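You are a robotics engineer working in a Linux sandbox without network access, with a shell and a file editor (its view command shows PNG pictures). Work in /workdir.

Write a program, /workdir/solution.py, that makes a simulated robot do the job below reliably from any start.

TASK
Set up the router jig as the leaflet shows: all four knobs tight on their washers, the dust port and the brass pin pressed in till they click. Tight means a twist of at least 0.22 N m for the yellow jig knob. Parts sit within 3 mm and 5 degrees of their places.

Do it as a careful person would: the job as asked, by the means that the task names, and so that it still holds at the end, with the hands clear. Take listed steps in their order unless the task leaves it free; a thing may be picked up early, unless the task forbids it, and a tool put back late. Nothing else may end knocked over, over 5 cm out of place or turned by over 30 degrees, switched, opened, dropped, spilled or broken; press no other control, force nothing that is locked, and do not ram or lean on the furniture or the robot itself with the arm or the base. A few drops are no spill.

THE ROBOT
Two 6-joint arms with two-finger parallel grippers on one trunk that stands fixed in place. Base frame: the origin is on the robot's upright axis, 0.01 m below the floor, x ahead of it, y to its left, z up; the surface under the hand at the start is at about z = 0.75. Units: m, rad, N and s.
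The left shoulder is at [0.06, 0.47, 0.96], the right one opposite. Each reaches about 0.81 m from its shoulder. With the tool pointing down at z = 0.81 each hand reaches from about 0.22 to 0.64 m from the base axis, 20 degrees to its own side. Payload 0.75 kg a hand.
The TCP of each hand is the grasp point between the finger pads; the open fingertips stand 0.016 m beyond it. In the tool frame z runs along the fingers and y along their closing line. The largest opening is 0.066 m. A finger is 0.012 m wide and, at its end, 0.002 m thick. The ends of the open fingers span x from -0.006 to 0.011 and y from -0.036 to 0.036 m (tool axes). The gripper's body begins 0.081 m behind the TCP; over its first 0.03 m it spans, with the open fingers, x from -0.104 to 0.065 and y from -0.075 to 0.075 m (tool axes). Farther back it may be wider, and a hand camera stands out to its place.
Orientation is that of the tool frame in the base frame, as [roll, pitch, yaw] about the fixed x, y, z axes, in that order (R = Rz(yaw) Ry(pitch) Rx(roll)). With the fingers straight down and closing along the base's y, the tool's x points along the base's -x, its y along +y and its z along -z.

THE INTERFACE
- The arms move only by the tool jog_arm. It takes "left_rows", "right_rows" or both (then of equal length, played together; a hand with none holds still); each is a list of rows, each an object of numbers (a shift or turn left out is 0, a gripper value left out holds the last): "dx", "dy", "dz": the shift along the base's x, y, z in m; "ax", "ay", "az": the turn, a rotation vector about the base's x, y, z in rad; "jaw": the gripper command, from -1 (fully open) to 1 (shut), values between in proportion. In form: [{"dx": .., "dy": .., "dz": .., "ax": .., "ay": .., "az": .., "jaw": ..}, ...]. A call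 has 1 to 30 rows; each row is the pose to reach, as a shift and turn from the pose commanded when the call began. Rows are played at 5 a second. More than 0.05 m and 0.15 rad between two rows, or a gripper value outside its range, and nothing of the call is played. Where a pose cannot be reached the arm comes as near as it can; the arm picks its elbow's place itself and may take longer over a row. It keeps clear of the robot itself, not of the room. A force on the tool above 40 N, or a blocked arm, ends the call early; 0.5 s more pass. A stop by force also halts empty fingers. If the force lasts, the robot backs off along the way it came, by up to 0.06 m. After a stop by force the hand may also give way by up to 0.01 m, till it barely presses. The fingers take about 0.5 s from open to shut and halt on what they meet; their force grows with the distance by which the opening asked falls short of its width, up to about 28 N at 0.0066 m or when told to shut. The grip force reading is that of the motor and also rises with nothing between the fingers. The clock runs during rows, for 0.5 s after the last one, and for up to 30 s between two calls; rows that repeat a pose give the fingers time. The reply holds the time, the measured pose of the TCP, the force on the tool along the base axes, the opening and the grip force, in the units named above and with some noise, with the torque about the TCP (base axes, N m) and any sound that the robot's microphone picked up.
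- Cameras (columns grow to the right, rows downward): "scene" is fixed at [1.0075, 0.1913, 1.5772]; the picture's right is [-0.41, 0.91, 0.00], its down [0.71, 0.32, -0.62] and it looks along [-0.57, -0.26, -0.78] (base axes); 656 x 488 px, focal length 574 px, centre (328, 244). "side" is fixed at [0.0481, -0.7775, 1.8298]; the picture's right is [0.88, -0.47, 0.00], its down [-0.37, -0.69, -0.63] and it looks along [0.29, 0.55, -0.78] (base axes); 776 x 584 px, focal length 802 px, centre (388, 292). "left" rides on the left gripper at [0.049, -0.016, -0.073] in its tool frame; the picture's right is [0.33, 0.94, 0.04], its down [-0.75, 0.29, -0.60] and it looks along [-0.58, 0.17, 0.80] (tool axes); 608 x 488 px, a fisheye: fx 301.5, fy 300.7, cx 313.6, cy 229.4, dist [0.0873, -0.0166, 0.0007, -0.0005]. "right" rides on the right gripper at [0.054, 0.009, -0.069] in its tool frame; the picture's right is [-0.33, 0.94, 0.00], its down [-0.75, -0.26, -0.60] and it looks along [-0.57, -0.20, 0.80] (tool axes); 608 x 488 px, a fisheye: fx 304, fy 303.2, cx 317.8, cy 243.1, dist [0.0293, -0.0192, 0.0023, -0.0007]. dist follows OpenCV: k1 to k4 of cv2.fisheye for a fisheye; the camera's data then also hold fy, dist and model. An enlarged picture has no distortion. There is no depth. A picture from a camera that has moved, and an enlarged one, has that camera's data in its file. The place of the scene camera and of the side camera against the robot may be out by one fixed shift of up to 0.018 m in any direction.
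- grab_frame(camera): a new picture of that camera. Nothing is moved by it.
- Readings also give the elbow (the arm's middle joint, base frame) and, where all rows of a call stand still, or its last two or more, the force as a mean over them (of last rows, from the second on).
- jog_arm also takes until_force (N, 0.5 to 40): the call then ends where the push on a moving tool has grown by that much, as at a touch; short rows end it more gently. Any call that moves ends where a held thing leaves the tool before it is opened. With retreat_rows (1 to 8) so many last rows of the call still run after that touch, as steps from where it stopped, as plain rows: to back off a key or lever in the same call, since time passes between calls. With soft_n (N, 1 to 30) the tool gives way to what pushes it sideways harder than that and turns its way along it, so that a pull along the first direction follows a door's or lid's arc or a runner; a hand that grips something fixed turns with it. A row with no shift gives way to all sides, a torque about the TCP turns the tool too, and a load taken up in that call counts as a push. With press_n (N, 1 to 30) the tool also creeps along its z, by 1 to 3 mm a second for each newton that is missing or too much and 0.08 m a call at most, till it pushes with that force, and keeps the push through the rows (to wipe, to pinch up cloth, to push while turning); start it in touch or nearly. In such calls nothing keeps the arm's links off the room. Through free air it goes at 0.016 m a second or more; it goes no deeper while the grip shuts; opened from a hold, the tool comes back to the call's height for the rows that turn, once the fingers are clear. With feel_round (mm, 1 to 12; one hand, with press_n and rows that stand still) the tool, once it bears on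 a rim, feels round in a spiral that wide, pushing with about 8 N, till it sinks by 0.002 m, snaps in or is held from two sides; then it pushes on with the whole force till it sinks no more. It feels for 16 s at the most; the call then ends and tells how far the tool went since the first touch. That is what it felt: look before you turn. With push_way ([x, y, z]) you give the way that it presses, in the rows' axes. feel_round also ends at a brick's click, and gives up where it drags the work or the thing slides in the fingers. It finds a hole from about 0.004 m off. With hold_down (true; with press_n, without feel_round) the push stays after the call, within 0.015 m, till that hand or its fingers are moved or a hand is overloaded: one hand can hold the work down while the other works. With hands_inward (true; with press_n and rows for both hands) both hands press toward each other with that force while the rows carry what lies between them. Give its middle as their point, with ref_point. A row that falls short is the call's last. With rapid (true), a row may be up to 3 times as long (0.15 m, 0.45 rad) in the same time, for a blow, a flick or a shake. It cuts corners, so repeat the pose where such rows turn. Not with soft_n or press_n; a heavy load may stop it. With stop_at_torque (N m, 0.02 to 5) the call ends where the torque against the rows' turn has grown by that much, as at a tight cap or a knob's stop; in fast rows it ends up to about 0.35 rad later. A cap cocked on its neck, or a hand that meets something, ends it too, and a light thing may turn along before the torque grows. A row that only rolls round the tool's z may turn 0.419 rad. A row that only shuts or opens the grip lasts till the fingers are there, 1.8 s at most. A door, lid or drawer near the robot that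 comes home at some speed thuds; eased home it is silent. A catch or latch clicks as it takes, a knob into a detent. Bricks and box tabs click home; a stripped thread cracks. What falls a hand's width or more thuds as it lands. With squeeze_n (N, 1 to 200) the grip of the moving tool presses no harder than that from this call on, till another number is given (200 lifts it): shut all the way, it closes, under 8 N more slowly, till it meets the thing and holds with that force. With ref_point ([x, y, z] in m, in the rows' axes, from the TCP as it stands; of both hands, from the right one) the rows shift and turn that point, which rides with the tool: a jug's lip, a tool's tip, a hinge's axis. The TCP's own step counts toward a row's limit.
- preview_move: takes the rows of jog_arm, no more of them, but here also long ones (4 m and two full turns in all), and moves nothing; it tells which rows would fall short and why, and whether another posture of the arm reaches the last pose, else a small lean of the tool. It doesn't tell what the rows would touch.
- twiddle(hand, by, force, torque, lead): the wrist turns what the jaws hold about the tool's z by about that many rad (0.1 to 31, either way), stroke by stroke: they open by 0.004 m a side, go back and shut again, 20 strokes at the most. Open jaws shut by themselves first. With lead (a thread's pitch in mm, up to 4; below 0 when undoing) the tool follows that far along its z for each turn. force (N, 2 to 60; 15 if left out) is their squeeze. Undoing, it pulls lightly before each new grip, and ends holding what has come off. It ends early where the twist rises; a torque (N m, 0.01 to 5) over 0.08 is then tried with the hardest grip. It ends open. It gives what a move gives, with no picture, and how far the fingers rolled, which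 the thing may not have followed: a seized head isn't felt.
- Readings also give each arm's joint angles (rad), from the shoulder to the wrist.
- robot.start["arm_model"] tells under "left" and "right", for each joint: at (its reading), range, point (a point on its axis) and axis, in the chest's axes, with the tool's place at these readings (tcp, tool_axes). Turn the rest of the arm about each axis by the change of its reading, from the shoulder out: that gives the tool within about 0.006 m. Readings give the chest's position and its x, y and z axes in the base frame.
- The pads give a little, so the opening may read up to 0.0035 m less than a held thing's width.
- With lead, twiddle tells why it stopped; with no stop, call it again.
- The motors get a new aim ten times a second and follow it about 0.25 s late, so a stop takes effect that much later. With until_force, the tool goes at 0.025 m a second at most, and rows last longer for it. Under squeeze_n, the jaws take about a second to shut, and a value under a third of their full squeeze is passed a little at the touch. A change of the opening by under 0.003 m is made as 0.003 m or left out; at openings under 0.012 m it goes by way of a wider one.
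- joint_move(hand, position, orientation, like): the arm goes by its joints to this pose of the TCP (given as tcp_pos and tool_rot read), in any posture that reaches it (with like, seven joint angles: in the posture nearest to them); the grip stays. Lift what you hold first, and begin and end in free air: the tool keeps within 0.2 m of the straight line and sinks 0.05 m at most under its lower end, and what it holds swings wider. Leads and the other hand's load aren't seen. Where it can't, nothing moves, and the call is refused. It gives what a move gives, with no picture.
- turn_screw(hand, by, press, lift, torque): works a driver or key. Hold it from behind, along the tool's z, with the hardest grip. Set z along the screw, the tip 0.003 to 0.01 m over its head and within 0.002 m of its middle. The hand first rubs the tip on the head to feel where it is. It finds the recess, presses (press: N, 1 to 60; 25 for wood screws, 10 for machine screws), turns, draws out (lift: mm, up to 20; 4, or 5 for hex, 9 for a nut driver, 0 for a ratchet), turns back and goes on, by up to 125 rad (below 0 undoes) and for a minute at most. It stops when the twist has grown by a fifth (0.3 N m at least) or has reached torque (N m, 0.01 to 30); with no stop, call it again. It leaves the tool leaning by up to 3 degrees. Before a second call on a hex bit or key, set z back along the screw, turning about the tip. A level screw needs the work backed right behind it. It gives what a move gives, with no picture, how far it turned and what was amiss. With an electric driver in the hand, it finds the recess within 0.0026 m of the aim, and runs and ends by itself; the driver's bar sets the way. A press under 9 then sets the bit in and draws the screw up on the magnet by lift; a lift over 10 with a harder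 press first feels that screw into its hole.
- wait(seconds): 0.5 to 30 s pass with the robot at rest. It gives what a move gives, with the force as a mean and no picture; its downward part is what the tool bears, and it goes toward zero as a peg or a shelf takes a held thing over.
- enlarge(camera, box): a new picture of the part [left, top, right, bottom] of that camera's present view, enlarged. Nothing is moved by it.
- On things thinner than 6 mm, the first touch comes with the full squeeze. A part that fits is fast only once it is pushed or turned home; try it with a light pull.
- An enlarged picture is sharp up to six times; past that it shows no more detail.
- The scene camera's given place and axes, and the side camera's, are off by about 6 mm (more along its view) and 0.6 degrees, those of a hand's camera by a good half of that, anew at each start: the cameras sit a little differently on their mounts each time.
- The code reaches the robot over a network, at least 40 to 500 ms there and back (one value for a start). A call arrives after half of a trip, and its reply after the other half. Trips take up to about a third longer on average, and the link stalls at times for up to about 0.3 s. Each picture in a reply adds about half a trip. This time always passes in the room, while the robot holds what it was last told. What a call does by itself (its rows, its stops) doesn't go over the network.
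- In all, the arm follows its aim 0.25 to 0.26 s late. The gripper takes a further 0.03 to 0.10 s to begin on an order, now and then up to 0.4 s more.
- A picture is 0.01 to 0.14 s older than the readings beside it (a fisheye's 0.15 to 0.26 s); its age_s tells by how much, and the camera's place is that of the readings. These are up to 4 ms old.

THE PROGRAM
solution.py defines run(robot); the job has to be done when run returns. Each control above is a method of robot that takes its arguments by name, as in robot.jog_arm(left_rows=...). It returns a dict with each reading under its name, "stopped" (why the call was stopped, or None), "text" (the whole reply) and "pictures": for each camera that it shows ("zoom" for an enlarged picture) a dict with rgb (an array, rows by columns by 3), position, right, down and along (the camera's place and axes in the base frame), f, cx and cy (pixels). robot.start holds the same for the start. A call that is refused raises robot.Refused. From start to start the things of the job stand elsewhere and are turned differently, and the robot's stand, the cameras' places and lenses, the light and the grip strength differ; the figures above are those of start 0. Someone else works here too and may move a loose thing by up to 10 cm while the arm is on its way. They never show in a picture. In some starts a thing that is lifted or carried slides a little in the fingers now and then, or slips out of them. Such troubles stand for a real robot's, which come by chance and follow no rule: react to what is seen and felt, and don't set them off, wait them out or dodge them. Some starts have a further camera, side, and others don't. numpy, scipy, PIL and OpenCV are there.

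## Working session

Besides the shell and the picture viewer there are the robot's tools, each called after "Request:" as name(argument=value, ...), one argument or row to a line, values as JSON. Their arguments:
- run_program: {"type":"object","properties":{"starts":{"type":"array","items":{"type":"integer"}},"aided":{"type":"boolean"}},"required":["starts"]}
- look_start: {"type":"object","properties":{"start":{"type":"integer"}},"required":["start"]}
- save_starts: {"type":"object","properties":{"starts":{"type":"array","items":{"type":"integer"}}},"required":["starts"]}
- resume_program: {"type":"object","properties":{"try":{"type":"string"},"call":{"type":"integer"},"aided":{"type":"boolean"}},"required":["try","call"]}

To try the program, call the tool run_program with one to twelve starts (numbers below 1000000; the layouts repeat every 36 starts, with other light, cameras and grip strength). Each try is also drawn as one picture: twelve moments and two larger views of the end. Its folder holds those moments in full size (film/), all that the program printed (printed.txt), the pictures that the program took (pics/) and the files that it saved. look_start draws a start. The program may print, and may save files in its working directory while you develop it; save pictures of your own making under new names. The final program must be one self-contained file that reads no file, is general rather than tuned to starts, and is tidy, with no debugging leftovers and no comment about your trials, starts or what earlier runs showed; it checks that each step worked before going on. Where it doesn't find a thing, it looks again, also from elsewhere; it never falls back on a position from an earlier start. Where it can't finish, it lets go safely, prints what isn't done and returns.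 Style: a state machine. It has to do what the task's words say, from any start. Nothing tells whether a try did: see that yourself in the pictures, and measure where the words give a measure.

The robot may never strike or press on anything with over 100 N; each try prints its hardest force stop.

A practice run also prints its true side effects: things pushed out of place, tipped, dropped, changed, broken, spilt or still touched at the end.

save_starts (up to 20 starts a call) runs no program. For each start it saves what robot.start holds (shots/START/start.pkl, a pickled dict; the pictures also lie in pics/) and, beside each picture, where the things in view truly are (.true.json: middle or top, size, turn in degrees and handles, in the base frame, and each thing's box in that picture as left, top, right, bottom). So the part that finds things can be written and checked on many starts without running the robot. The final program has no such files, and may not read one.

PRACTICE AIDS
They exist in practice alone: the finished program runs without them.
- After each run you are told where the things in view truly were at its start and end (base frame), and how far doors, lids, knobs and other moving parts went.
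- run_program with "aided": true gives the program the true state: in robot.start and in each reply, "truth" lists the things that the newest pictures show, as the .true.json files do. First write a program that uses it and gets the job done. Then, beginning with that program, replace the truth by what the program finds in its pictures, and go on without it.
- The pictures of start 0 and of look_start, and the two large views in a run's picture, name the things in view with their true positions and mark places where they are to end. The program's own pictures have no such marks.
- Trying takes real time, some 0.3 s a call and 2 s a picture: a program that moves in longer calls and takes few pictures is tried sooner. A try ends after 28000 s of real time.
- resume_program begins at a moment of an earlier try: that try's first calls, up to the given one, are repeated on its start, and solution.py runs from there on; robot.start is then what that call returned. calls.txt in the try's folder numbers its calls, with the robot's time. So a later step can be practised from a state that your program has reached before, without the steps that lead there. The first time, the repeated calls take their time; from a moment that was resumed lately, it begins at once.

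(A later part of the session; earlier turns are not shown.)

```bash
            return State.TAKE
        if parts:
            self.stuck += parts
            return State.CHOOSE
        for length in range(len(pulls[0].places) if pulls else 0, 1, -1):
            self.grips = mover.grips(pulls[0].seat, pulls[0].places[:length])
            if self.grips:
                return State.PULL
        return None

    def choose(self):
        """Decides what the next seat needs."""
        site = self.site
        todo = [seat for seat in site.seats if not seat.done]
        if not todo:
            return State.FINISH
        self.seat = seat = todo[0]
        if seat.part:
            return State.TIGHTEN if seat.kind is KNOB else State.CHECK
        parts = [part for part in site.loose if part.kind is seat.kind]
        if not parts:
            return State.SEARCH if self.searches < 2 else State.FINISH
        urgent = [s for s in todo if s.kind in (PIN, FENCE)] or todo
        beyond = [overreach(site, self.arms, place_of(site.base), s) for s in ([seat] if seat.kind is PORT else urgent)]
        state = self.draw_nearer(urgent) if max(beyond) > 0.012 else None
        if state or self.plan(parts, seat):
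            return state or State.TAKE
        for part in parts:
            middle = site.middle(part.kind, part.T)
            others = [(lengths(apply(p.T, site.shape(p.kind).points) - middle).min(), p) for p in site.loose if p is not part]
            for gap, other in sorted(others, key=lambda other: other[0]):
                if gap < 0.1 and self.plan([other], keep_off=[ring(circle(0.11, middle[:2]), 1)]):
                    return State.TAKE
        state = self.draw_nearer(todo)
        if not state:
            site.loose.remove(parts[0])
            self.last_seen = parts[0].T[:3, 3]
            raise Setback(f"there is no way to bring the {seat.kind.name} to its place")
        return state

    def pull(self):
        self.pulls += 1
        self.hands.pull(*self.grips)
        return State.CHOOSE

    def take(self):
        part, move = self.planner.part, self.move
        middle = self.last_seen = self.site.middle(part.kind, part.T)
        part.failures += 1
        change = self.hands.approach(part, move)
        if part.failures < 4 and (norm((apply(change, middle) - middle)[:2]) > 7 * MM or norm(rotvec(change)) > 0.15):
            return State.CHOOSE
        self.hands.take(part, move, change)
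        part.failures -= 1
        return State.CARRY

    def carry(self):
        """Takes the held part to its seat, or to a place from which it can be taken better."""
        hands, seat = self.hands, self.seat
        destination = self.planner.destination(hands.arm, hands.grasp, allow_seat=seat.setbacks % 2 == 0)
        if destination is None:
            raise Setback(f"there is no place for the {hands.part.kind.name}")
        T, self.opening, final = destination
        if not final:
            hands.put(T, self.opening)
            seat.setbacks += seat.setbacks % 2
            return State.CHOOSE
        hands.insert(seat, T)
        if seat.kind in (PIN, PORT):
            return State.PRESS
        self.leave(seat, 0 if seat.kind is KNOB else self.opening)
        return State.TIGHTEN if seat.kind is KNOB else State.CHECK

    def leave(self, seat, opening):
        seat.part = self.hands.release(opening)
        self.site.loose.remove(seat.part)

    def press(self):
        if not self.hands.press(self.seat):
            print(f"no click of the {self.seat.kind.name}")
        self.leave(self.seat, self.opening)
        return State.CHECK

    def tighten(self):
        hands, seat = self.hands, self.seat
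        if hands.arm.opening > 0:
            top = self.site.goal(seat)[:3, 3] + EZ * 0.055
            hands.use(min(self.arms, key=lambda arm: norm(arm.chain.shoulder - top)))
            hands.go(pose(top, DOWN), KNOB_OPENING)
            hands.regrip(seat)
        for _ in range(16):
            stopped = hands.stroke(seat)
            hands.arm.grip(KNOB_OPENING)
            if stopped:
                return State.CHECK
            hands.regrip(seat)
        raise Setback("the knob doesn't get tight")

    def check(self):
        """Looks whether the part sits in its place."""
        hands, seat = self.hands, self.seat
        if norm((hands.arm.tool - self.site.goal(seat))[:3, 3]) < 0.06:
            hands.rise()
        else:
            face(hands.arm, apply(seat.part.T, self.site.shape(seat.kind).inner[::5]), 0.2, self.relief, seat.setbacks)
        T = hands.inspect(seat, seat.part.T)
        if T is not None and norm(hands.offset(seat, T)) < 2 * MM and tilt_of(T) < 4 * DEG:
            seat.done = True
            print(f"The {seat.kind.name} is in its place.")
            return State.CHOOSE
        self.last_seen = seat.part.T[:3, 3]
        if T is None or seat.kind is not KNOB:
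            self.site.loose += [] if T is None else [Part(seat.kind, T)]
            seat.part = None
        raise Setback(f"the {seat.kind.name} doesn't sit in its place")

    def recover(self):
        """Gets clear after a setback, and takes stock."""
        hands, seat = self.hands, self.seat
        self.setbacks += 1
        if seat:
            seat.setbacks += 1
        if self.setbacks > (30 if hands else 3) or (seat and seat.setbacks > 14):
            return State.FINISH
        if not hands:
            return State.CALIBRATE
        if hands.part and hands.arm.width < 4 * MM:
            self.last_seen = hands.held_pose[:3, 3]
            self.site.loose.remove(hands.release(0.02))
        if not hands.part:
            hands.arm.grip(max(hands.arm.opening, hands.arm.width + 0.012))
        hands.rise(0.04)
        if hands.part:
            hands.see_held()
            return State.CARRY
        if seat:
            seat.setbacks += seat.setbacks % 2
        hands.find_base_again()
        return State.SEARCH

    def finish(self):
        """Lets go of what is held, clears the hands away and tells what isn't done."""
        steps = [functools.partial(park, arm, self.relief) for arm in self.arms]
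        if self.hands and self.hands.part:
            steps.insert(0, functools.partial(self.hands.put, self.hands.part.T, self.move.opening))
        for step in steps:
            try:
                step()
            except (Setback, self.robot.Refused) as trouble:
                print(f"Setback in FINISH: {trouble}")
        undone = [seat.kind.name for seat in (self.site.seats if self.site else seats_in_order()) if not seat.done]
        print("Not done: " + ", ".join(undone) if undone else "The jig is set up.")
        return State.END


def run(robot):
    Job(robot).run()
E
python3 - <<'E'
exec(open('/workdir/exp/ed.py').read())
cut('f_arm.py','class Calibration:',None,'''class Calibration:
    """Finds the joints' offsets, the cameras' mounts and the jig's size from pictures of the base."""

    def __init__(self, arms):
        self.arms = arms
        self.scale = 0.96
        self.sightings = {arm: [] for arm in arms}
        self.mounts = {}
        self.place = None

    def see_fingers(self, arm, views):
        views = [View(view.source[1], arm.rated_mount) for view in views]
        shape, prior = finger_shape(WIDEST), doubt(3 * MM, 0.004)
        starts = [locate(shape, [np.eye(4)], view, prior, 9 * MM).T for view in views]
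        fit = best_of([refine(shape, T, views, prior, 7, anchor=np.eye(4)) for T in starts])
        if fit.support > 0.4:
            self.mounts[arm] = inv(fit.T) @ arm.rated_mount

    def see_base(self, view, guess):
        shape, prior = shape_of(BASE, self.scale), doubt(0.02, 0.1)
        fit = refine(shape, locate(shape, [guess], view, prior, 0.05).T, [view], prior, 12)
        arm, _, reading, _ = view.source
        self.place = np.r_[guess[:3, 3], heading(guess[:, 0])]
        if fit.support > 0.7:
            seen = inv(view.T) @ fit.T
            self.sightings[arm].append((reading, seen[:3, 3] / self.scale, seen[:3, :3]))

    def solve(self):
        """Sets the arms' errors and the scale, and gives the base's pose."""
        if min(map(len, self.sightings.values())) < 5:
            raise Setback("too few pictures show the base clearly")
        spreads = np.r_[np.full(6, 0.05), np.full(3, 3.5 * MM), np.full(3, 0.006)]
        groups = [[np.array(column) for column in zip(*self.sightings[arm])] for arm in self.arms]

        def misses(x):
            scale, place = x[0], x[1:5]
            out = [[(scale - 0.96) / 0.04]]
            for arm, errors, (readings, positions, rotations) in zip(self.arms, x[5:].reshape(2, -1), groups):
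                mount = moved(arm.rated_mount, errors[6:])
                out.append(errors / spreads)
                if arm in self.mounts:
                    tips = [pose(-PAD_CENTRE) @ M for M in (mount, self.mounts[arm])]
                    out.append(step_between(np.eye(4), tips[0] @ inv(tips[1])) / np.repeat([0.25 * MM, 0.005], 3))
                seen = arm.chain.tool(readings + errors[:6]) @ mount @ pose(positions * scale, rotations)
                turns = seen[:, :3, :3] @ spin(EZ, -place[3])
                turns = (turns - np.swapaxes(turns, 1, 2))[:, [2, 0, 1], [1, 2, 0]] / 2
                out += [(seen[:, :3, 3] - place[:3]).ravel() / (0.5 * MM), turns.ravel() / 0.003]
            return np.concatenate(out)

        x = np.concatenate([[self.scale], self.place] + [arm.errors for arm in self.arms])
        x = least_squares(misses, x, loss="soft_l1", f_scale=2.5, x_scale=0.01, max_nfev=40).x
        x = least_squares(misses, x, loss="cauchy", f_scale=2.5, x_scale=0.01, max_nfev=20).x
        if np.median(np.abs(misses(x))) > 3:
            raise Setback("the pictures of the base don't agree")
        for arm, errors in zip(self.arms, x[5:].reshape(2, -1)):
            arm.errors = errors
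        self.scale = float(x[0])
        return flat(x[1:4], x[4])

''')
E
cat > exp/x.py <<'E'


# ---- dev wrapper: logs to log.txt / pickles, overlays to seeNNN.jpg
import pickle, os, time, traceback, builtins
np.set_printoptions(suppress=True,precision=1,linewidth=170)
_LOG=open('log.txt','w',buffering=1); CALLS=[]; VIEWS=[]; CAL={}; NPIC=[0]; NCALL=[0]; _T0=time.time()
def log(*a): builtins.print(*a,file=_LOG)
def print(*a):
    log('>>',*a)
    if 'in its place.' not in str(a[0]): builtins.print(*[str(x)[:110] for x in a])
def pack(v):
    a,p,q,w=v.source
    return (a.name,{**p,'rgb':cv2.imencode('.jpg',p['rgb'],[1,95])[1]},q,w)
def overlay(view,shape,T,hiding):
    NPIC[0]+=1; img=view.rgb.copy()
    for u in view.project(apply(T,visible_outline(shape,T,view,8,hiding)[0])): cv2.circle(img,(int(u[0]*16),int(u[1]*16)),16,(255,0,255),-1,cv2.LINE_AA,4)
    cv2.imwrite(f'see{NPIC[0]:03d}.jpg',img[...,::-1],[1,70]); return NPIC[0]
def after(owner,name):
    def deco(fn):
        old=getattr(owner,name) if owner else globals()[name]
        def new(*a,**k):
            r=old(*a,**k); fn(r,*a,**k); return r
        setattr(owner,name,new) if owner else globals().__setitem__(name,new)
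    return deco
JOB=[None]
def kname(shape): return next((k.name for k in PARTS if JOB[0].site.shape(k) is shape),'jig')
@after(None,'match')
def _(fit,shape,guesses,view,prior,radius,hiding):
    n=overlay(view,shape,fit.T,hiding); d=step_between(guesses[0],fit.T)*1e3
    log(f'   #{n} {kname(shape)} sup={fit.support:.2f} n={fit.points} d={d[:3]} {d[3:].round()}')
    if fit.support<.68: VIEWS.append(('match',pack(view),n,kname(shape),guesses,fit.T,hiding.planes))
@after(None,'tint_match')
def _(r,kind,shape,T,view,hiding):
    n=overlay(view,shape,T,hiding); f=refine(shape,T,[view],ON_TABLE,3,hiding); VIEWS.append(('identify',pack(view),n,kind.name,T,hiding.planes))
    log(f'   #{n} id {kind.name} sup={f.support:.2f} tint={r:.2f} at={T[:3,3]*1e3} tilt={tilt_of(T)/DEG:.0f} h={JOB[0].site.grounded(kind,T,view.eye)[1]*1e3:.1f}')
@after(Eyes,'identify')
def _(r,self,kind,T): log('     ->','yes' if r is not None else 'NO')
@after(None,'candidates')
def _(r,kind,shape,view,centre,*a):
    if not hasattr(view,'logged'): view.logged=1; VIEWS.append(('scan',pack(view),centre))
    if kind is not BASE: log('   cand',len(VIEWS),kind.name,[round(float(s),2) for s,_ in r])
@after(Eyes,'offset')
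def _(r,self,seat,T): log('    offset',r*1e3,'tilt',round(tilt_of(T)*1e3),'F',self.arm.reply[self.arm.name+'_wrist_force'])
@after(Calibration,'solve')
def _(r,self):
    log('cal',self.scale,r[:3,3]*1e3,heading(r[:,0])/DEG,[len(s) for s in self.sightings.values()],len(self.mounts),*[a.errors*1e3 for a in self.arms])
    CAL.update(scale=self.scale,base=r,errors=[a.errors for a in self.arms],sightings=list(self.sightings.values()),mounts=[self.mounts.get(a) for a in self.arms])
@after(None,'find_board')
def _(r,*a): log('board',round(r.support,2),r.T[:3,3]*1e3,heading(r.T[:,0])/DEG); CAL['board']=r.T
@after(Arm,'trim')
def _(r,self,goal,point,tol=0,tries=0):
    if tries>3: log('    trim',(apply(self.tool,point)-apply(goal,point))*1e3,step_between(goal,self.tool)[3:].round(3)*1e3,'call',NCALL[0])
@after(Arm,'jog')
def _(r,self,steps,opening=None,**o):
    R=self.reply; n=self.name; extra=[l for l in R['text'].split('\n') if not l.startswith(('left_','right_','chest','clock'))]
    CALLS.append((NCALL[0],n,None if self.aim is None else self.aim.copy(),np.array(steps[-1]),self.reading,R[n+'_wrist_force'],R[n+'_moment'],self.width,o,extra))
    if o or not r or opening==0 or 'sound' in R['text']: log(f'    jog{NCALL[0]}',o or '',f'q6={self.reading[5]:.2f} w={self.width*1e3:.1f} g={R[n+"_grasp_force"]}','F',R[n+'_wrist_force'],'M',R[n+'_moment'],extra)
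@after(Hands,'pull')
def _(r,self,arm,tools): log('    base now',place_of(self.site.base)*[1e3,1e3,1/DEG])
@after(Mover,'plan')
def _(r,self): log('    mover from',self.start*[1e3,1e3,1/DEG],[(p.seat.spot[:2],(p.places[-1]*[1e3,1e3,1/DEG]).round().tolist()) for p in r[0]],[p.kind.name for p in r[1]])
@after(Job,'plan')
def _(r,self,parts,seat=None,keep_off=()):
    m=self.move; log('    plan',parts[0].kind.name,'seat' if seat else 'park',*([m.arm.name,round(m.cost,1),'at',m.T[:3,3]*1e3,'lean',round(angle_between((m.T@m.grasp)[:3,2],-EZ)/DEG),'open',round(m.opening*1e3)] if r else ['NONE']))
@after(Planner,'destination')
def _(r,self,arm,grasp,**k): log('    dest',*([r[2],r[0][:3,3]*1e3,'lean',round(angle_between((r[0]@grasp)[:3,2],-EZ)/DEG),'cam',round((r[0]@grasp)[2,0],1)] if r else ['NONE']))
def _state(name):
    old=getattr(Job,name)
    def new(self):
        log(f'{name.upper()} {self.seat.kind.name if self.seat else ""} call={NCALL[0]} real={time.time()-_T0:.0f} cpu={time.process_time():.0f}')
        try: r=old(self)
        except (Setback,self.robot.Refused): raise
        except Exception as e:
            log(traceback.format_exc()); raise Setback('CRASH '+repr(e))
        return State.FINISH if STOP(self,name) and r is not State.END else r
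    setattr(Job,name,new)
for _s in State:
    if _s is not State.END: _state(_s.name.lower())
def STOP(job,name): return False
class _Count:
    def __init__(s,r): s.r=r
    def __getattr__(s,n):
        v=getattr(s.r,n)
        if n in('start','Refused'): return v
        NCALL[0]+=1; return v
def run(robot):
    JOB[0]=Job(_Count(robot))
    try: JOB[0].run()
    finally:
        st={k:v for k,v in robot.start.items() if k!='truth'}; st['pictures']={k:{**p,'rgb':None} for k,p in st['pictures'].items()}
        pickle.dump(dict(calls=CALLS,views=VIEWS,start=st,**CAL),open('log.pkl','wb'))
        builtins.print(f'real {time.time()-_T0:.0f} cpu {time.process_time():.0f}')
E
cat > exp/mock.py <<'E'
"kinematic mock: planning dead ends and crashes, no pictures"
exec(open('/workdir/exp/dev.py').read())
import os
os.makedirs('/tmp/mock',exist_ok=True); os.chdir('/tmp/mock')
class Rob:
    start=pickle.load(open('/workdir/shots/0/start.pkl','rb'))
    class Refused(Exception): pass
def m_follow(self,path,opening=None):
    path=np.array(path); assert not np.isnan(path).any()
    self.reading=path[-1]; self.aim=path[-1]
    if opening is not None: self.opening=self.width=opening
def m_grip(self,o):
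    self.opening=o; self.width=o if o>0 else (J.move.width if CUR[0]=='take' else .007 if CUR[0]=='pull' else .034)
def m_roll(self,a,pace,**o):
    self.reading=self.reading+np.eye(6)[5]*a*self.chain.side; ROLL[0]+=a>0
    return not(o and ROLL[0]%6==0)
Arm.follow=m_follow; Arm.grip=m_grip; Arm.roll=m_roll; Arm.relax=lambda s:None
Arm.haul=lambda s,tools:m_follow(s,s.joints(tools))
Eyes.see=lambda s,kind,g,*a,**k:g[0]
Eyes.see_held=lambda s,view=None:None
def sb(s,radius=0): s.base=s.site.base
Eyes.see_base=sb
Eyes.gauge=lambda s,seat:s.offset(seat,s.held_pose)
Hands.press=lambda s,seat:True
Hands.inspect=lambda s,seat,T:(sb(s),s.site.goal(seat))[1]
Eyes.scan=lambda s,spot,v:None
CUR=['']; ROLL=[0]; N={}
for st in State:
    if st is State.END: continue
    def wrap_(name,old):
        def new(self): CUR[0]=name; N[name]=N.get(name,0)+1; return old(self)
        setattr(Job,name,new)
    wrap_(st.name.lower(),getattr(Job,st.name.lower()))
OUT=[]
import builtins
def print(*a):
    if 'in its place.' not in a[0]: OUT.append(a[0][:90])
seed=int(sys.argv[1])
for s in (map(int,sys.argv[2:]) if len(sys.argv)>2 else range(36)):
    rng=np.random.default_rng(seed*100+s); J=Job(Rob); N.clear(); OUT.clear(); t=time.time()
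    for a in J.arms: a.errors[:6]=rng.normal(0,[.012,.012,.02,.04,.04,.04])
    site=truth_site(s,(seed%2,0))
    for p in site.loose:
        p.T=site.grounded(p.kind,p.T,p.T[:3,3]+EZ,[p])[0]; site.tread(p.kind,p.T)
    def cal(self=J):
        for a in J.arms: park(a,J.relief)
        J.site=site; J.hands=Hands(J.arms,site); J.hands.arm=J.arms[0]; return State.CHOOSE
    J.calibrate=cal
    J.run(); builtins.print(s,f"takes={N.get('take')} pulls={N.get('pull')} {time.time()-t:.0f}s",OUT[:3],OUT[-1] if len(OUT)>3 else '',flush=True)
E
exp/build.sh exp/x.py; (timeout 550 python3 exp/mock.py 0 $(seq 0 2 35) > /tmp/m0.txt 2>&1 & timeout 550 python3 exp/mock.py 1 $(seq 1 2 35) > /tmp/m1.txt 2>&1; wait); cat /tmp/m0.txt /tmp/m1.txt | cut -c1-330
```

```text
2266 solution.py
0 takes=9 pulls=1 15s ['Setback in CHOOSE: there is no way to bring the washer to its place', 'Not done: washer, knob, knob, knob, knob'] 
2 takes=6 pulls=2 5s ['Setback in CHOOSE: there is no way to bring the comb to its place', 'Not done: comb, washer, washer, washer, washer, knob, knob, knob, knob'] 
4 takes=18 pulls=3 25s ['The jig is set up.'] 
6 takes=18 pulls=2 17s ['The jig is set up.'] 
8 takes=4 pulls=4 6s ['Setback in CHOOSE: there is no way to bring the comb to its place', 'Not done: comb, washer, washer, washer, washer, knob, knob, knob, knob'] 
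10 takes=None pulls=2 5s ['Setback in CHOOSE: there is no way to bring the brass pin to its place', 'Not done: brass pin, fence, dust port, comb, comb, washer, washer, washer, washer, knob, k'] 
12 takes=16 pulls=2 8s ['The jig is set up.'] 
14 takes=17 pulls=2 39s ['The jig is set up.'] 
16 takes=8 pulls=2 26s ['Setback in CHOOSE: there is no way to bring the washer to its place', 'Setback in CHOOSE: there is no way to bring the washer to its place', 'Setback in CHOOSE: there is no way to bring the washer to its place'] Not done: washer, washer, washer, knob, knob, knob, knob
18 takes=3 pulls=1 6s ['Setback in CHOOSE: there is no way to bring the brass pin to its place', 'Not done: brass pin, fence, dust port, comb, comb, washer, washer, washer, washer, knob, k'] 
20 takes=15 pulls=3 20s ['Setback in CHOOSE: there is no way to bring the washer to its place', 'Not done: washer, knob, knob, knob, knob'] 
22 takes=2 pulls=3 8s ['Setback in CHOOSE: there is no way to bring the brass pin to its place', 'Not done: brass pin, fence, dust port, comb, comb, washer, washer, washer, washer, knob, k'] 
24 takes=16 pulls=2 20s ['The jig is set up.'] 
26 takes=6 pulls=2 5s ['Setback in CHOOSE: there is no way to bring the comb to its place', 'Not done: comb, washer, washer, washer, washer, knob, knob, knob, knob'] 
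28 takes=16 pulls=1 35s ['The jig is set up.'] 
30 takes=15 pulls=2 18s ['The jig is set up.'] 
32 takes=23 pulls=2 55s ['The jig is set up.'] 
34 takes=17 pulls=1 23s ['The jig is set up.'] 
1 takes=20 pulls=2 42s ['The jig is set up.'] 
3 takes=15 pulls=2 23s ['The jig is set up.'] 
5 takes=21 pulls=3 49s ['The jig is set up.'] 
7 takes=16 pulls=2 17s ['The jig is set up.'] 
9 takes=17 pulls=2 45s ['The jig is set up.'] 
11 takes=16 pulls=2 19s ['The jig is set up.'] 
13 takes=18 pulls=2 44s ['The jig is set up.'] 
15 takes=17 pulls=2 20s ['The jig is set up.'] 
17 takes=17 pulls=2 30s ['The jig is set up.'] 
19 takes=12 pulls=2 19s ['Setback in CHOOSE: there is no way to bring the knob to its place', 'Setback in CHOOSE: there is no way to bring the knob to its place', 'Setback in CHOOSE: there is no way to bring the knob to its place'] Not done: knob, knob, knob
21 takes=7 pulls=2 7s ['Setback in CHOOSE: there is no way to bring the comb to its place', 'Not done: comb, washer, washer, washer, washer, knob, knob, knob, knob'] 
```

```bash
cd /workdir && wc -l src/*.py exp/*.py && cat exp/build.sh && ls runs | tail -20
```

```text
   119 src/a_geom.py
   150 src/b_shapes.py
   215 src/c_parts.py
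   193 src/d_vision.py
   102 src/d_w_find.py
    49 src/e_kin.py
   260 src/f_arm.py
   111 src/g_room.py
    94 src/h_site.py
   150 src/j_plan.py
   129 src/k_drag.py
   338 src/l_hands.py
   264 src/m_job.py
    60 exp/dev.py
    19 exp/e1.py
    37 exp/e2.py
    30 exp/e3.py
    32 exp/e4.py
    29 exp/e5.py
    12 exp/e6.py
     7 exp/ed.py
    24 exp/fitbase.py
    42 exp/fitfinger.py
    54 exp/fitparts.py
    20 exp/fr.py
    70 exp/head.py
    13 exp/kin.py
    26 exp/kin2.py
    18 exp/lay.py
    11 exp/lay2.py
    12 exp/m.py
    49 exp/mock.py
    92 exp/x.py
  2831 total
#!/bin/bash
# usage: exp/build.sh [extra files...]  -> solution.py
cd /workdir; cat src/*.py "$@" > solution.py; python3 -m py_compile solution.py && wc -l solution.py
003_start0
004_start0
005_start0
005_start11
006_start0
006_start11
006_start20
006_start9
007_start0
007_start5
008_start0
008_start26
008_start9
009_start9
```

```bash
cd /workdir && cat src/a_geom.py src/b_shapes.py src/c_parts.py
```

```text
"""Sets up the router jig: pin, fence, dust port, combs, washers and knobs."""

import enum
import functools
import itertools
from dataclasses import dataclass, field

import cv2
import numpy as np
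from scipy.optimize import least_squares
from scipy.spatial import ConvexHull
from scipy.spatial.transform import Rotation

MM = 1e-3
DEG = np.pi / 180
EX, EY, EZ = np.eye(3)


# ---------------------------------------------------------------- geometry

def norm(v):
    return float(np.linalg.norm(v))


def unit(v):
    return np.asarray(v, float) / (np.linalg.norm(v, axis=-1, keepdims=True) + 1e-12)


def lengths(vectors):
    return np.linalg.norm(vectors, axis=-1)


def lattice(*ticks):
    return np.array(list(itertools.product(*ticks)), float)


def wrap(angle, period=2 * np.pi):
    return (angle + period / 2) % period - period / 2


def rot(vector):
    return cv2.Rodrigues(np.array(vector, float))[0]


def rotvec(matrix):
    return Rotation.from_matrix(matrix[:3, :3]).as_rotvec()


def rot_between(a, b):
    """The smallest rotation that takes direction a to direction b."""
    axis = np.cross(a, b)
    if norm(axis) < 1e-9:
        axis = np.cross(a, [0.6, 0.64, 0.48]) * 1e-9
    return rot(unit(axis) * angle_between(a, b))


def angle_between(a, b):
    return float(np.arctan2(norm(np.cross(a, b)), np.dot(a, b)))


def heading(vector):
    return float(np.arctan2(vector[1], vector[0]))


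def level(angle):
    return np.array([np.cos(angle), np.sin(angle), 0.0])


def spin(axis, angles):
    """Rotations by each of the angles about one axis."""
    K = np.cross(np.eye(3), axis)
    angles = np.asarray(angles, float)[..., None, None]
    return np.eye(3) + np.sin(angles) * K + (1 - np.cos(angles)) * (K @ K)


def pose(position=(0, 0, 0), rotation=np.eye(3)):
    T = np.zeros(np.broadcast_shapes(np.shape(position)[:-1], np.shape(rotation)[:-2]) + (4, 4))
    T[..., :3, :3], T[..., :3, 3], T[..., 3, 3] = rotation, position, 1
    return T


def flat(position, yaw=0.0):
    return pose(position, spin(EZ, yaw))


def inv(T):
    return pose(-T[:3, :3].T @ T[:3, 3], T[:3, :3].T)


def apply(T, points):
    if T.ndim > 2:
        return points @ np.swapaxes(T[..., :3, :3], -1, -2) + T[..., None, :3, 3]
    return np.asarray(points, float) @ T[:3, :3].T + T[:3, 3]


def shifted(T, shift):
    return pose(T[..., :3, 3] + shift, T[..., :3, :3])


def turned(T, rotation, about):
    return pose(about + rotation @ (T[:3, 3] - about), rotation @ T[:3, :3])


def moved(T, step):
    """T after a step: a shift of its origin and a turn about that origin."""
    return pose(T[:3, 3] + step[:3], rot(step[3:]) @ T[:3, :3])


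def step_between(A, B):
    return np.r_[B[:3, 3] - A[:3, 3], rotvec(B[:3, :3] @ A[:3, :3].T)]


def blend(A, B, share):
    return moved(A, step_between(A, B) * share)


def tilt_of(T):
    return angle_between(T[:3, 2], EZ)


# ---------------------------------------------------------------- shapes

class Solids:
    """Convex bodies as stacked half spaces, for sight and clearance tests."""

    def __init__(self, planes=()):
        self.planes = list(planes)

    @classmethod
    def around(cls, *clouds):
        return cls(np.unique(ConvexHull(c).equations.round(7), axis=0) for c in clouds)

    def at(self, T, grow=0.0):
        placed = []
        for p in self.planes:
            n = p[:, :3] @ T[:3, :3].T
            placed.append(np.c_[n, p[:, 3] - n @ T[:3, 3] - grow])
        return Solids(placed)

    def __add__(self, other):
        return Solids(self.planes + other.planes)

    def hide(self, eye, points):
        """Which of the points the bodies hide from the eye."""
        hidden = np.zeros(len(points), bool)
        for p in self.planes:
            start = p[:, :3] @ eye + p[:, 3]
            rate = (points - eye) @ p[:, :3].T
            t = -start / np.where(np.abs(rate) < 1e-12, 1e-12, rate)
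            enter = np.where(rate < 0, t, 0).max(1)
            leave = np.where(rate >= 0, t, 1).min(1)
            hidden |= enter < np.minimum(leave, 1)
        return hidden

    def gap(self, points):
        """A lower bound of each point's distance to the bodies; negative inside."""
        gaps = [(points @ p[:, :3].T + p[:, 3]).max(1) for p in self.planes]
        return np.min(gaps, axis=0) if gaps else np.ones(len(points))


def circle(radius, centre=(0, 0), sides=40):
    a = np.arange(sides) * 2 * np.pi / sides
    return np.c_[np.cos(a), np.sin(a)] * radius + centre


def rectangle(x0, x1, y0, y1):
    return np.array([[x0, y0], [x1, y0], [x1, y1], [x0, y1]], float)


def ring(outline, z):
    return np.c_[outline, np.full(len(outline), z)]


class Shape:
    """The edges and the bulk of a part in its own frame, given in millimetres."""

    def __init__(self, scale):
        self.unit = scale * MM
        self.edges = np.zeros((0, 14))
        self.solids = Solids()
        self.clouds = []

    @property
    def corners(self):
        return np.concatenate(self.clouds)

    def points(self):
        """Points all over the edges, a few millimetres apart."""
        points = np.concatenate([np.linspace(e[:3], e[3:6], int(norm(e[:3] - e[3:6]) / (6 * MM)) + 2) for e in self.edges])
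        return points[np.unique(np.round(points / (6 * MM)), axis=0, return_index=True)[1]]

    def inner(self):
        """Points spread evenly through the bulk."""
        points = lattice(*np.linspace(self.corners.min(0), self.corners.max(0), 9)[1:-1].T)
        return points[self.solids.gap(points) < -MM]

    def include(self, other, spot, weight):
        """Adds another shape that stands at this spot."""
        shift, edges = np.array(spot) * self.unit, other.edges.copy()
        edges[:, :6] += np.tile(shift, 2)
        edges[:, 13] *= weight
        self.edges, self.solids = np.r_[self.edges, edges], self.solids + other.solids.at(pose(shift))

    def _add(self, a, b, n1, n2, sharp, weight):
        rows = np.c_[a * self.unit, b * self.unit, n1, n2, np.tile([sharp, weight], (len(a), 1))]
        self.edges = np.r_[self.edges, rows]

    def loft(self, rings, crisp, weight=1.0):
        """A skin over rings; crisp tells which rings show as lines even off the silhouette."""
        rings = np.array(rings, float)
        nxt = np.roll(rings, -1, axis=1)
        sides = unit(np.cross((nxt - rings)[:-1] + (nxt - rings)[1:], rings[1:] - rings[:-1]))
        cap = np.tile(EZ, (1, rings.shape[1], 1))
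        faces = np.concatenate([-cap, sides, cap])
        for k in range(len(rings)):
            if crisp[k] is not None:
                self._add(rings[k], nxt[k], faces[k], faces[k + 1], crisp[k], weight)
        for k, side in enumerate(sides):
            before = np.roll(side, 1, axis=0)
            self._add(rings[k], rings[k + 1], before, side, 0, weight)
        return self

    def bulk(self, *rings):
        cloud = np.concatenate(rings) * self.unit
        self.solids = self.solids + Solids.around(cloud)
        self.clouds.append(cloud)
        return self

    def block(self, outline, z0, z1, weight=1.0, crisp=(1, 1)):
        rings = ring(outline, z0), ring(outline, z1)
        return self.loft(rings, crisp, weight).bulk(*rings)

    def lathe(self, profile, centre=(0, 0), weight=1.0):
        """A convex turned body; profile lists (radius, height, crisp) from below."""
        self.loft([ring(circle(r, centre), z) for r, z, _ in profile], [c for *_, c in profile], weight)
        return self.bulk(*[ring(circle(r, centre, 12), z) for r, z, _ in profile])

    def line(self, points, facing, weight=1.0, closed=True):
        """A line that is drawn on a face, such as the rim of a hole."""
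        a, b = np.array(points, float), np.roll(points, -1, axis=0)
        if not closed:
            a, b = a[:-1], b[:-1]
        normal = np.tile(facing, (len(a), 1))
        self._add(a, b, normal, normal, 1, weight)
        return self

    def outline(self, T, view, spacing):
        """Evenly spaced points on the edges that face the view, with directions and weights."""
        eye = apply(inv(T), view.eye)
        a, b, n1, n2 = (self.edges[:, k:k + 3] for k in (0, 3, 6, 9))
        sight = unit(eye - (a + b) / 2)
        c1, c2 = (n1 * sight).sum(1), (n2 * sight).sum(1)
        front, back = np.maximum(c1, c2), np.minimum(c1, c2)
        silhouette = (front > 0) & (back <= 0)
        shown = silhouette | ((self.edges[:, 12] > 0) & (back > 0.05))
        a, b, sight = a[shown], b[shown], sight[shown]
        distance = np.linalg.norm(eye - (a + b) / 2, axis=1)
        length = np.linalg.norm(np.cross(b - a, sight), axis=1) / distance * view.f
        total = np.r_[0, np.cumsum(length)]
        marks = np.arange(spacing / 2, total[-1], max(spacing, total[-1] / 4000))
        k = np.searchsorted(total, marks, side="right") - 1
        points = a[k] + (b - a)[k] * ((marks - total[k]) / length[k])[:, None]
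        keep = view.inside(apply(T, points))
        keep[keep] = ~self.solids.at(np.eye(4), -0.15 * MM).hide(eye, points[keep])
        weight = self.edges[shown, 13] * np.where(silhouette[shown], 1, self.edges[shown, 12])
        return points[keep], unit(b - a)[k][keep], weight[k][keep]



# ---------------------------------------------------------------- the parts, in millimetres at full size

FENCE_STUDS = [(110, 55), (-110, 55)]
COMB_STUDS = [(88, -38), (-52, -38)]
PIN_HOLE, PORT_HOLE = (-132, 6), (0, 3)
BASE_HEIGHT, FENCE_HEIGHT, COMB_HEIGHT, WASHER_HEIGHT, BOARD_HEIGHT = 22, 40, 18, 9, 9.5
FENCE_STUD_HEIGHT, COMB_STUD_HEIGHT, DOWEL_HEIGHT, DOWEL_SPACING = 61.5, 39.6, 11.2, 42


def base_shape(scale):
    shape = Shape(scale).block(rectangle(-150, 150, -80, 80), 0.5 - BASE_HEIGHT, 0)
    shape.line(ring(circle(14.9, (0, 32)), 0), EZ, 2).line(ring(circle(4.1, PIN_HOLE), 0), EZ, 2)
    posts = [(spot, FENCE_STUD_HEIGHT) for spot in FENCE_STUDS] + [(spot, COMB_STUD_HEIGHT) for spot in COMB_STUDS]
    posts += [((x - DOWEL_SPACING, y), DOWEL_HEIGHT) for x, y in COMB_STUDS]
    for spot, top in posts:
        shape.lathe([(4, 0, None), (4, top - 1.6, 0), (2.6, top, 0)], spot)
    return shape


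def fence_shape(scale):
    shape = Shape(scale).block(rectangle(-145, 145, -17, 17), 0, FENCE_HEIGHT)
    for x, _ in FENCE_STUDS:
        shape.line(ring(circle(4.5, (x, 0)), FENCE_HEIGHT), EZ, 3)
    shape.line(ring(circle(10.2, PORT_HOLE), FENCE_HEIGHT), EZ, 3)
    return shape.line([(-20, -17, 0), (-20, -17, 24), (20, -17, 24), (20, -17, 0)], -EY, 2, closed=False)


def comb_shape(scale):
    shape = Shape(scale).block(rectangle(-64, 22, -16, 12), 0, COMB_HEIGHT)
    for x, (z, facing) in itertools.product((0, -DOWEL_SPACING), ((COMB_HEIGHT, EZ), (0, -EZ))):
        shape.line(ring(circle(4.5, (x, 0)), z), facing, 2)
    for k, x in enumerate(np.arange(22, -50, -7)):
        tooth = np.array([(x - 4, 12), (x, 12), (x - 13, 38), (x - 16, 38)])
        shape.block(tooth, 0, COMB_HEIGHT, 0.7 if k in (0, 10) else 0.12)
    return shape


def washer_shape(scale):
    shape = Shape(scale).lathe([(13.7, 0, 0), (14, 0.3, 1), (14, 8.7, 1), (13.7, WASHER_HEIGHT, 0)])
    return shape.line(ring(circle(4.45), WASHER_HEIGHT), EZ, 1.5).line(ring(circle(4.45), 0), -EZ, 1.5)


def knob_shape(scale):
    def star(radius):
        a = np.arange(72) * 2 * np.pi / 72
        return np.c_[np.cos(a), np.sin(a)] * (radius + 2.55 * np.cos(6 * a))[:, None]

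    shape = Shape(scale).lathe([(11, 0, 0), (11, 9.2, None)])
    outer, inner = star(18.55), star(18.0)
    shape.loft([ring(inner, 9.2), ring(outer, 9.8), ring(outer, 22), ring(inner, 22.6)], [0.5, 0, 0, 0.5])
    core = circle(16, sides=12)
    shape.bulk(ring(core, 9.2), ring(core, 22.6))
    for k in range(3):
        lobes = np.roll(outer, 4 - 12 * k, axis=0)[np.r_[0:9:2, 36:45:2]]
        shape.bulk(ring(lobes, 9.2), ring(lobes, 22.6))
    return shape.line(ring(circle(6.55), 22.6), EZ).line(ring(circle(4.3), 0), -EZ)


def pin_shape(scale):
    shape = Shape(scale).lathe([(2.7, -11, 0), (3.9, -9.8, 0), (3.9, 0, None)], weight=2)
    return shape.lathe([(7, 0, 0.5), (7, 29.7, 0), (6.2, 31.5, 0), (4.4, 32.3, 0)])


def port_shape(scale):
    shape = Shape(scale).lathe([(8.8, -10, 0), (9.9, -8.9, 0), (9.9, 0, None)], weight=1.5)
    shape.lathe([(15.5, 0, 0.3), (15.5, 3.6, 0.3)]).lathe([(13.5, 3.6, None), (13.5, 34, 0.3)])
    return shape.line(ring(circle(11), 34), EZ, 0.3)


def board_shape(scale):
    shape = Shape(scale).bulk(*(ring(rectangle(-420, 420, -165, 165), z) for z in (-BOARD_HEIGHT, 0)))
    shape.line(ring(rectangle(-417, 417, -162, 162), 0.1), EZ)
    for y, half in ((60, 17), (-40, 11)):
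        shape.block(rectangle(-340 - half, -340 + half, y - half, y + half), 0, 12.5, 0.3)
    return shape


# ---------------------------------------------------------------- the gripper, in its tool frame

WIDEST = 0.066
TIP, TIP_EDGE = 16.9, (-0.85, 9.3)
PAD_CENTRE = np.array([4.2, 0, 11.9]) * MM


def finger_section(z, opening, side):
    """The outline of a finger at z millimetres along the tool."""
    back = (TIP - z) / (TIP + 20)
    inner, outer = opening / MM / 2 + np.array([-0.27 + 3.4 * min(back, 1), 0.5 + 15.5 * min(back, 1.7)])
    bulge = 12 * np.clip(back - 1, 0, 0.5)
    x0, x1 = TIP_EDGE[0] - 12.35 * back, TIP_EDGE[1] + 7.9 * back + bulge
    return ring(rectangle(x0, x1, *sorted((side * inner, side * outer))), z)


def finger_shape(opening):
    shape = Shape(1)
    for side in (1, -1):
        root, bulge, middle, tip = (finger_section(z, opening, side) for z in (-81, -40, -20, TIP))
        shape.loft([middle, tip], [None, 0]).bulk(middle, tip).bulk(root, bulge, middle)
    return shape


# ---------------------------------------------------------------- kinds of parts and their seats

ROUND = 24
ON_SIDE = spin(EY, np.pi / 2)


@dataclass(frozen=True)
class Grip:
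    """The deepest point of a pinch, the width there, and a frame with y across the pinch and z toward the hand."""
    point: tuple
    width: float
    cost: float = 0.0
    frame: np.ndarray = field(default_factory=lambda: np.eye(3))
    on_axis: bool = False


@dataclass(frozen=True, eq=False)
class Kind:
    """A kind of part. Its tint is the range of log(red/green), log(green/blue) and brightness;
    lies lists the ways it can lie, the usual one first."""
    name: str
    build: object
    sides: int
    tint: tuple
    grips: tuple = ()
    lies: tuple = (np.eye(3),)


BOARD = Kind("parts board", board_shape, 1, ((-0.3, 0.03), (-0.1, 0.2), (40, 135)))
BASE = Kind("base", base_shape, 1, ((-0.05, 0.22), (0.05, 0.5), (120, 255)))
PIN = Kind("brass pin", pin_shape, ROUND, ((0.03, 0.4), (0.35, 1.1), (60, 190)),
           (Grip((-5.5, 0, 20), 14, 0, ON_SIDE), Grip((0, 0, 14), 14)), (ON_SIDE.T, spin(EX, np.pi)))
PORT = Kind("dust port", port_shape, ROUND, ((-0.1, 0.2), (-0.15, 0.2), (5, 65)),
            (Grip((-6, 0, 21), 27, 0, ON_SIDE), Grip((0, 0, 16), 27)),
            (spin(EY, -93.8 * DEG), np.eye(3), spin(EX, np.pi)))
FENCE = Kind("fence", fence_shape, 1, ((0.2, 0.6), (0.2, 0.75), (70, 210)),
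             (Grip((0, 0, 27), 34), Grip((-27, 0, 24), 34, 3), Grip((27, 0, 24), 34, 3)))
COMB = Kind("comb", comb_shape, 1, ((0.55, 1.5), (-0.15, 0.35), (50, 190)),
            (Grip((-21, 11, 4), 54), Grip((-21, 11, 10), 54, 2)))
WASHER = Kind("washer", washer_shape, ROUND, ((-0.08, 0.12), (-0.08, 0.12), (165, 255)),
              (Grip((0, 0, 1.5), 28), Grip((0, 0, 4), 28, 3)), (np.eye(3), ON_SIDE.T))
KNOB = Kind("knob", knob_shape, 6, ((0.0, 0.4), (0.55, 2.0), (70, 220)),
            (Grip((0, 0, 11), 36.4, on_axis=True), Grip((0, 0, 10), 42, 7, spin(EZ, np.pi / 2))),
            tuple(spin(EX, angle * DEG) for angle in (0, 51, 90, 180)))


@functools.lru_cache(maxsize=40)
def shape_of(kind, scale):
    return kind.build(scale)


def lying(shape, rotations, spot):
    """Poses with these rotations that rest on the level of the spot, with their middles over it."""
    corners = shape.corners @ np.swapaxes(rotations, -1, -2)
    middle = (corners.min(-2) + corners.max(-2)) / 2
    middle[..., 2] = corners[..., 2].min(-1)
    return pose(spot - middle, rotations)


def pinches(point, frame, leans, on_axis=False):
    """Tool poses that put the fingertips' lowest corner at the point, leaning about the line of the pinch."""
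    lean, flip = lattice(leans, (0, np.pi)).T
    rotations = spin(EY, lean) @ spin(EZ, flip) @ DOWN
    corners = np.array([(x, 0, TIP) for x in TIP_EDGE]) * MM
    positions = -rotations @ (PAD_CENTRE * [not on_axis, 1, 1])
    positions[:, 2] = -(corners @ np.swapaxes(rotations, 1, 2))[..., 2].min(1)
    return pose(point, frame) @ pose(positions, rotations)


@functools.lru_cache(maxsize=40)
def grasps_of(kind, scale):
    """The tool's poses on a part of this kind, with the width and the cost of each."""
    poses, widths, costs = [], [], []
    body = hand_points(0)[2][0]
    for grip in kind.grips:
        tools = pinches(np.array(grip.point) * scale * MM, grip.frame, np.arange(-50, 51, 5) * DEG, grip.on_axis)
        free = [T for T in tools if shape_of(kind, scale).solids.gap(apply(T, body)).min() > 8 * MM]
        poses += free
        widths += [grip.width * scale * MM] * len(free)
        costs += [grip.cost] * len(free)
    return np.array(poses), np.array(widths), np.array(costs)


@dataclass(eq=False)
class Seat:
    """A part's place on the base, how far it slides down its guide to get there, and the seat below it."""
    kind: Kind
    spot: tuple
    depth: float
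    under: object = None
    part: object = None
    done: bool = False
    setbacks: int = 0


@dataclass(eq=False)
class Part:
    kind: Kind
    T: np.ndarray
    failures: int = 0


def seats_in_order():
    """The seats in the order of the leaflet."""
    fence = Seat(FENCE, (0, FENCE_STUDS[0][1], 0), FENCE_STUD_HEIGHT)
    port = Seat(PORT, (PORT_HOLE[0], fence.spot[1] + PORT_HOLE[1], FENCE_HEIGHT), 10, fence)
    combs = [Seat(COMB, (*spot, 0), COMB_STUD_HEIGHT) for spot in COMB_STUDS]
    washers = [Seat(WASHER, (*spot, FENCE_HEIGHT), fence.depth - FENCE_HEIGHT, fence) for spot in FENCE_STUDS]
    washers += [Seat(WASHER, (*comb.spot[:2], COMB_HEIGHT), comb.depth - COMB_HEIGHT, comb) for comb in combs]
    knobs = [Seat(KNOB, (*w.spot[:2], w.spot[2] + WASHER_HEIGHT), w.depth - WASHER_HEIGHT, w) for w in washers]
    return [Seat(PIN, (*PIN_HOLE, 0), 11), fence, port, *combs, *washers, *knobs]
```

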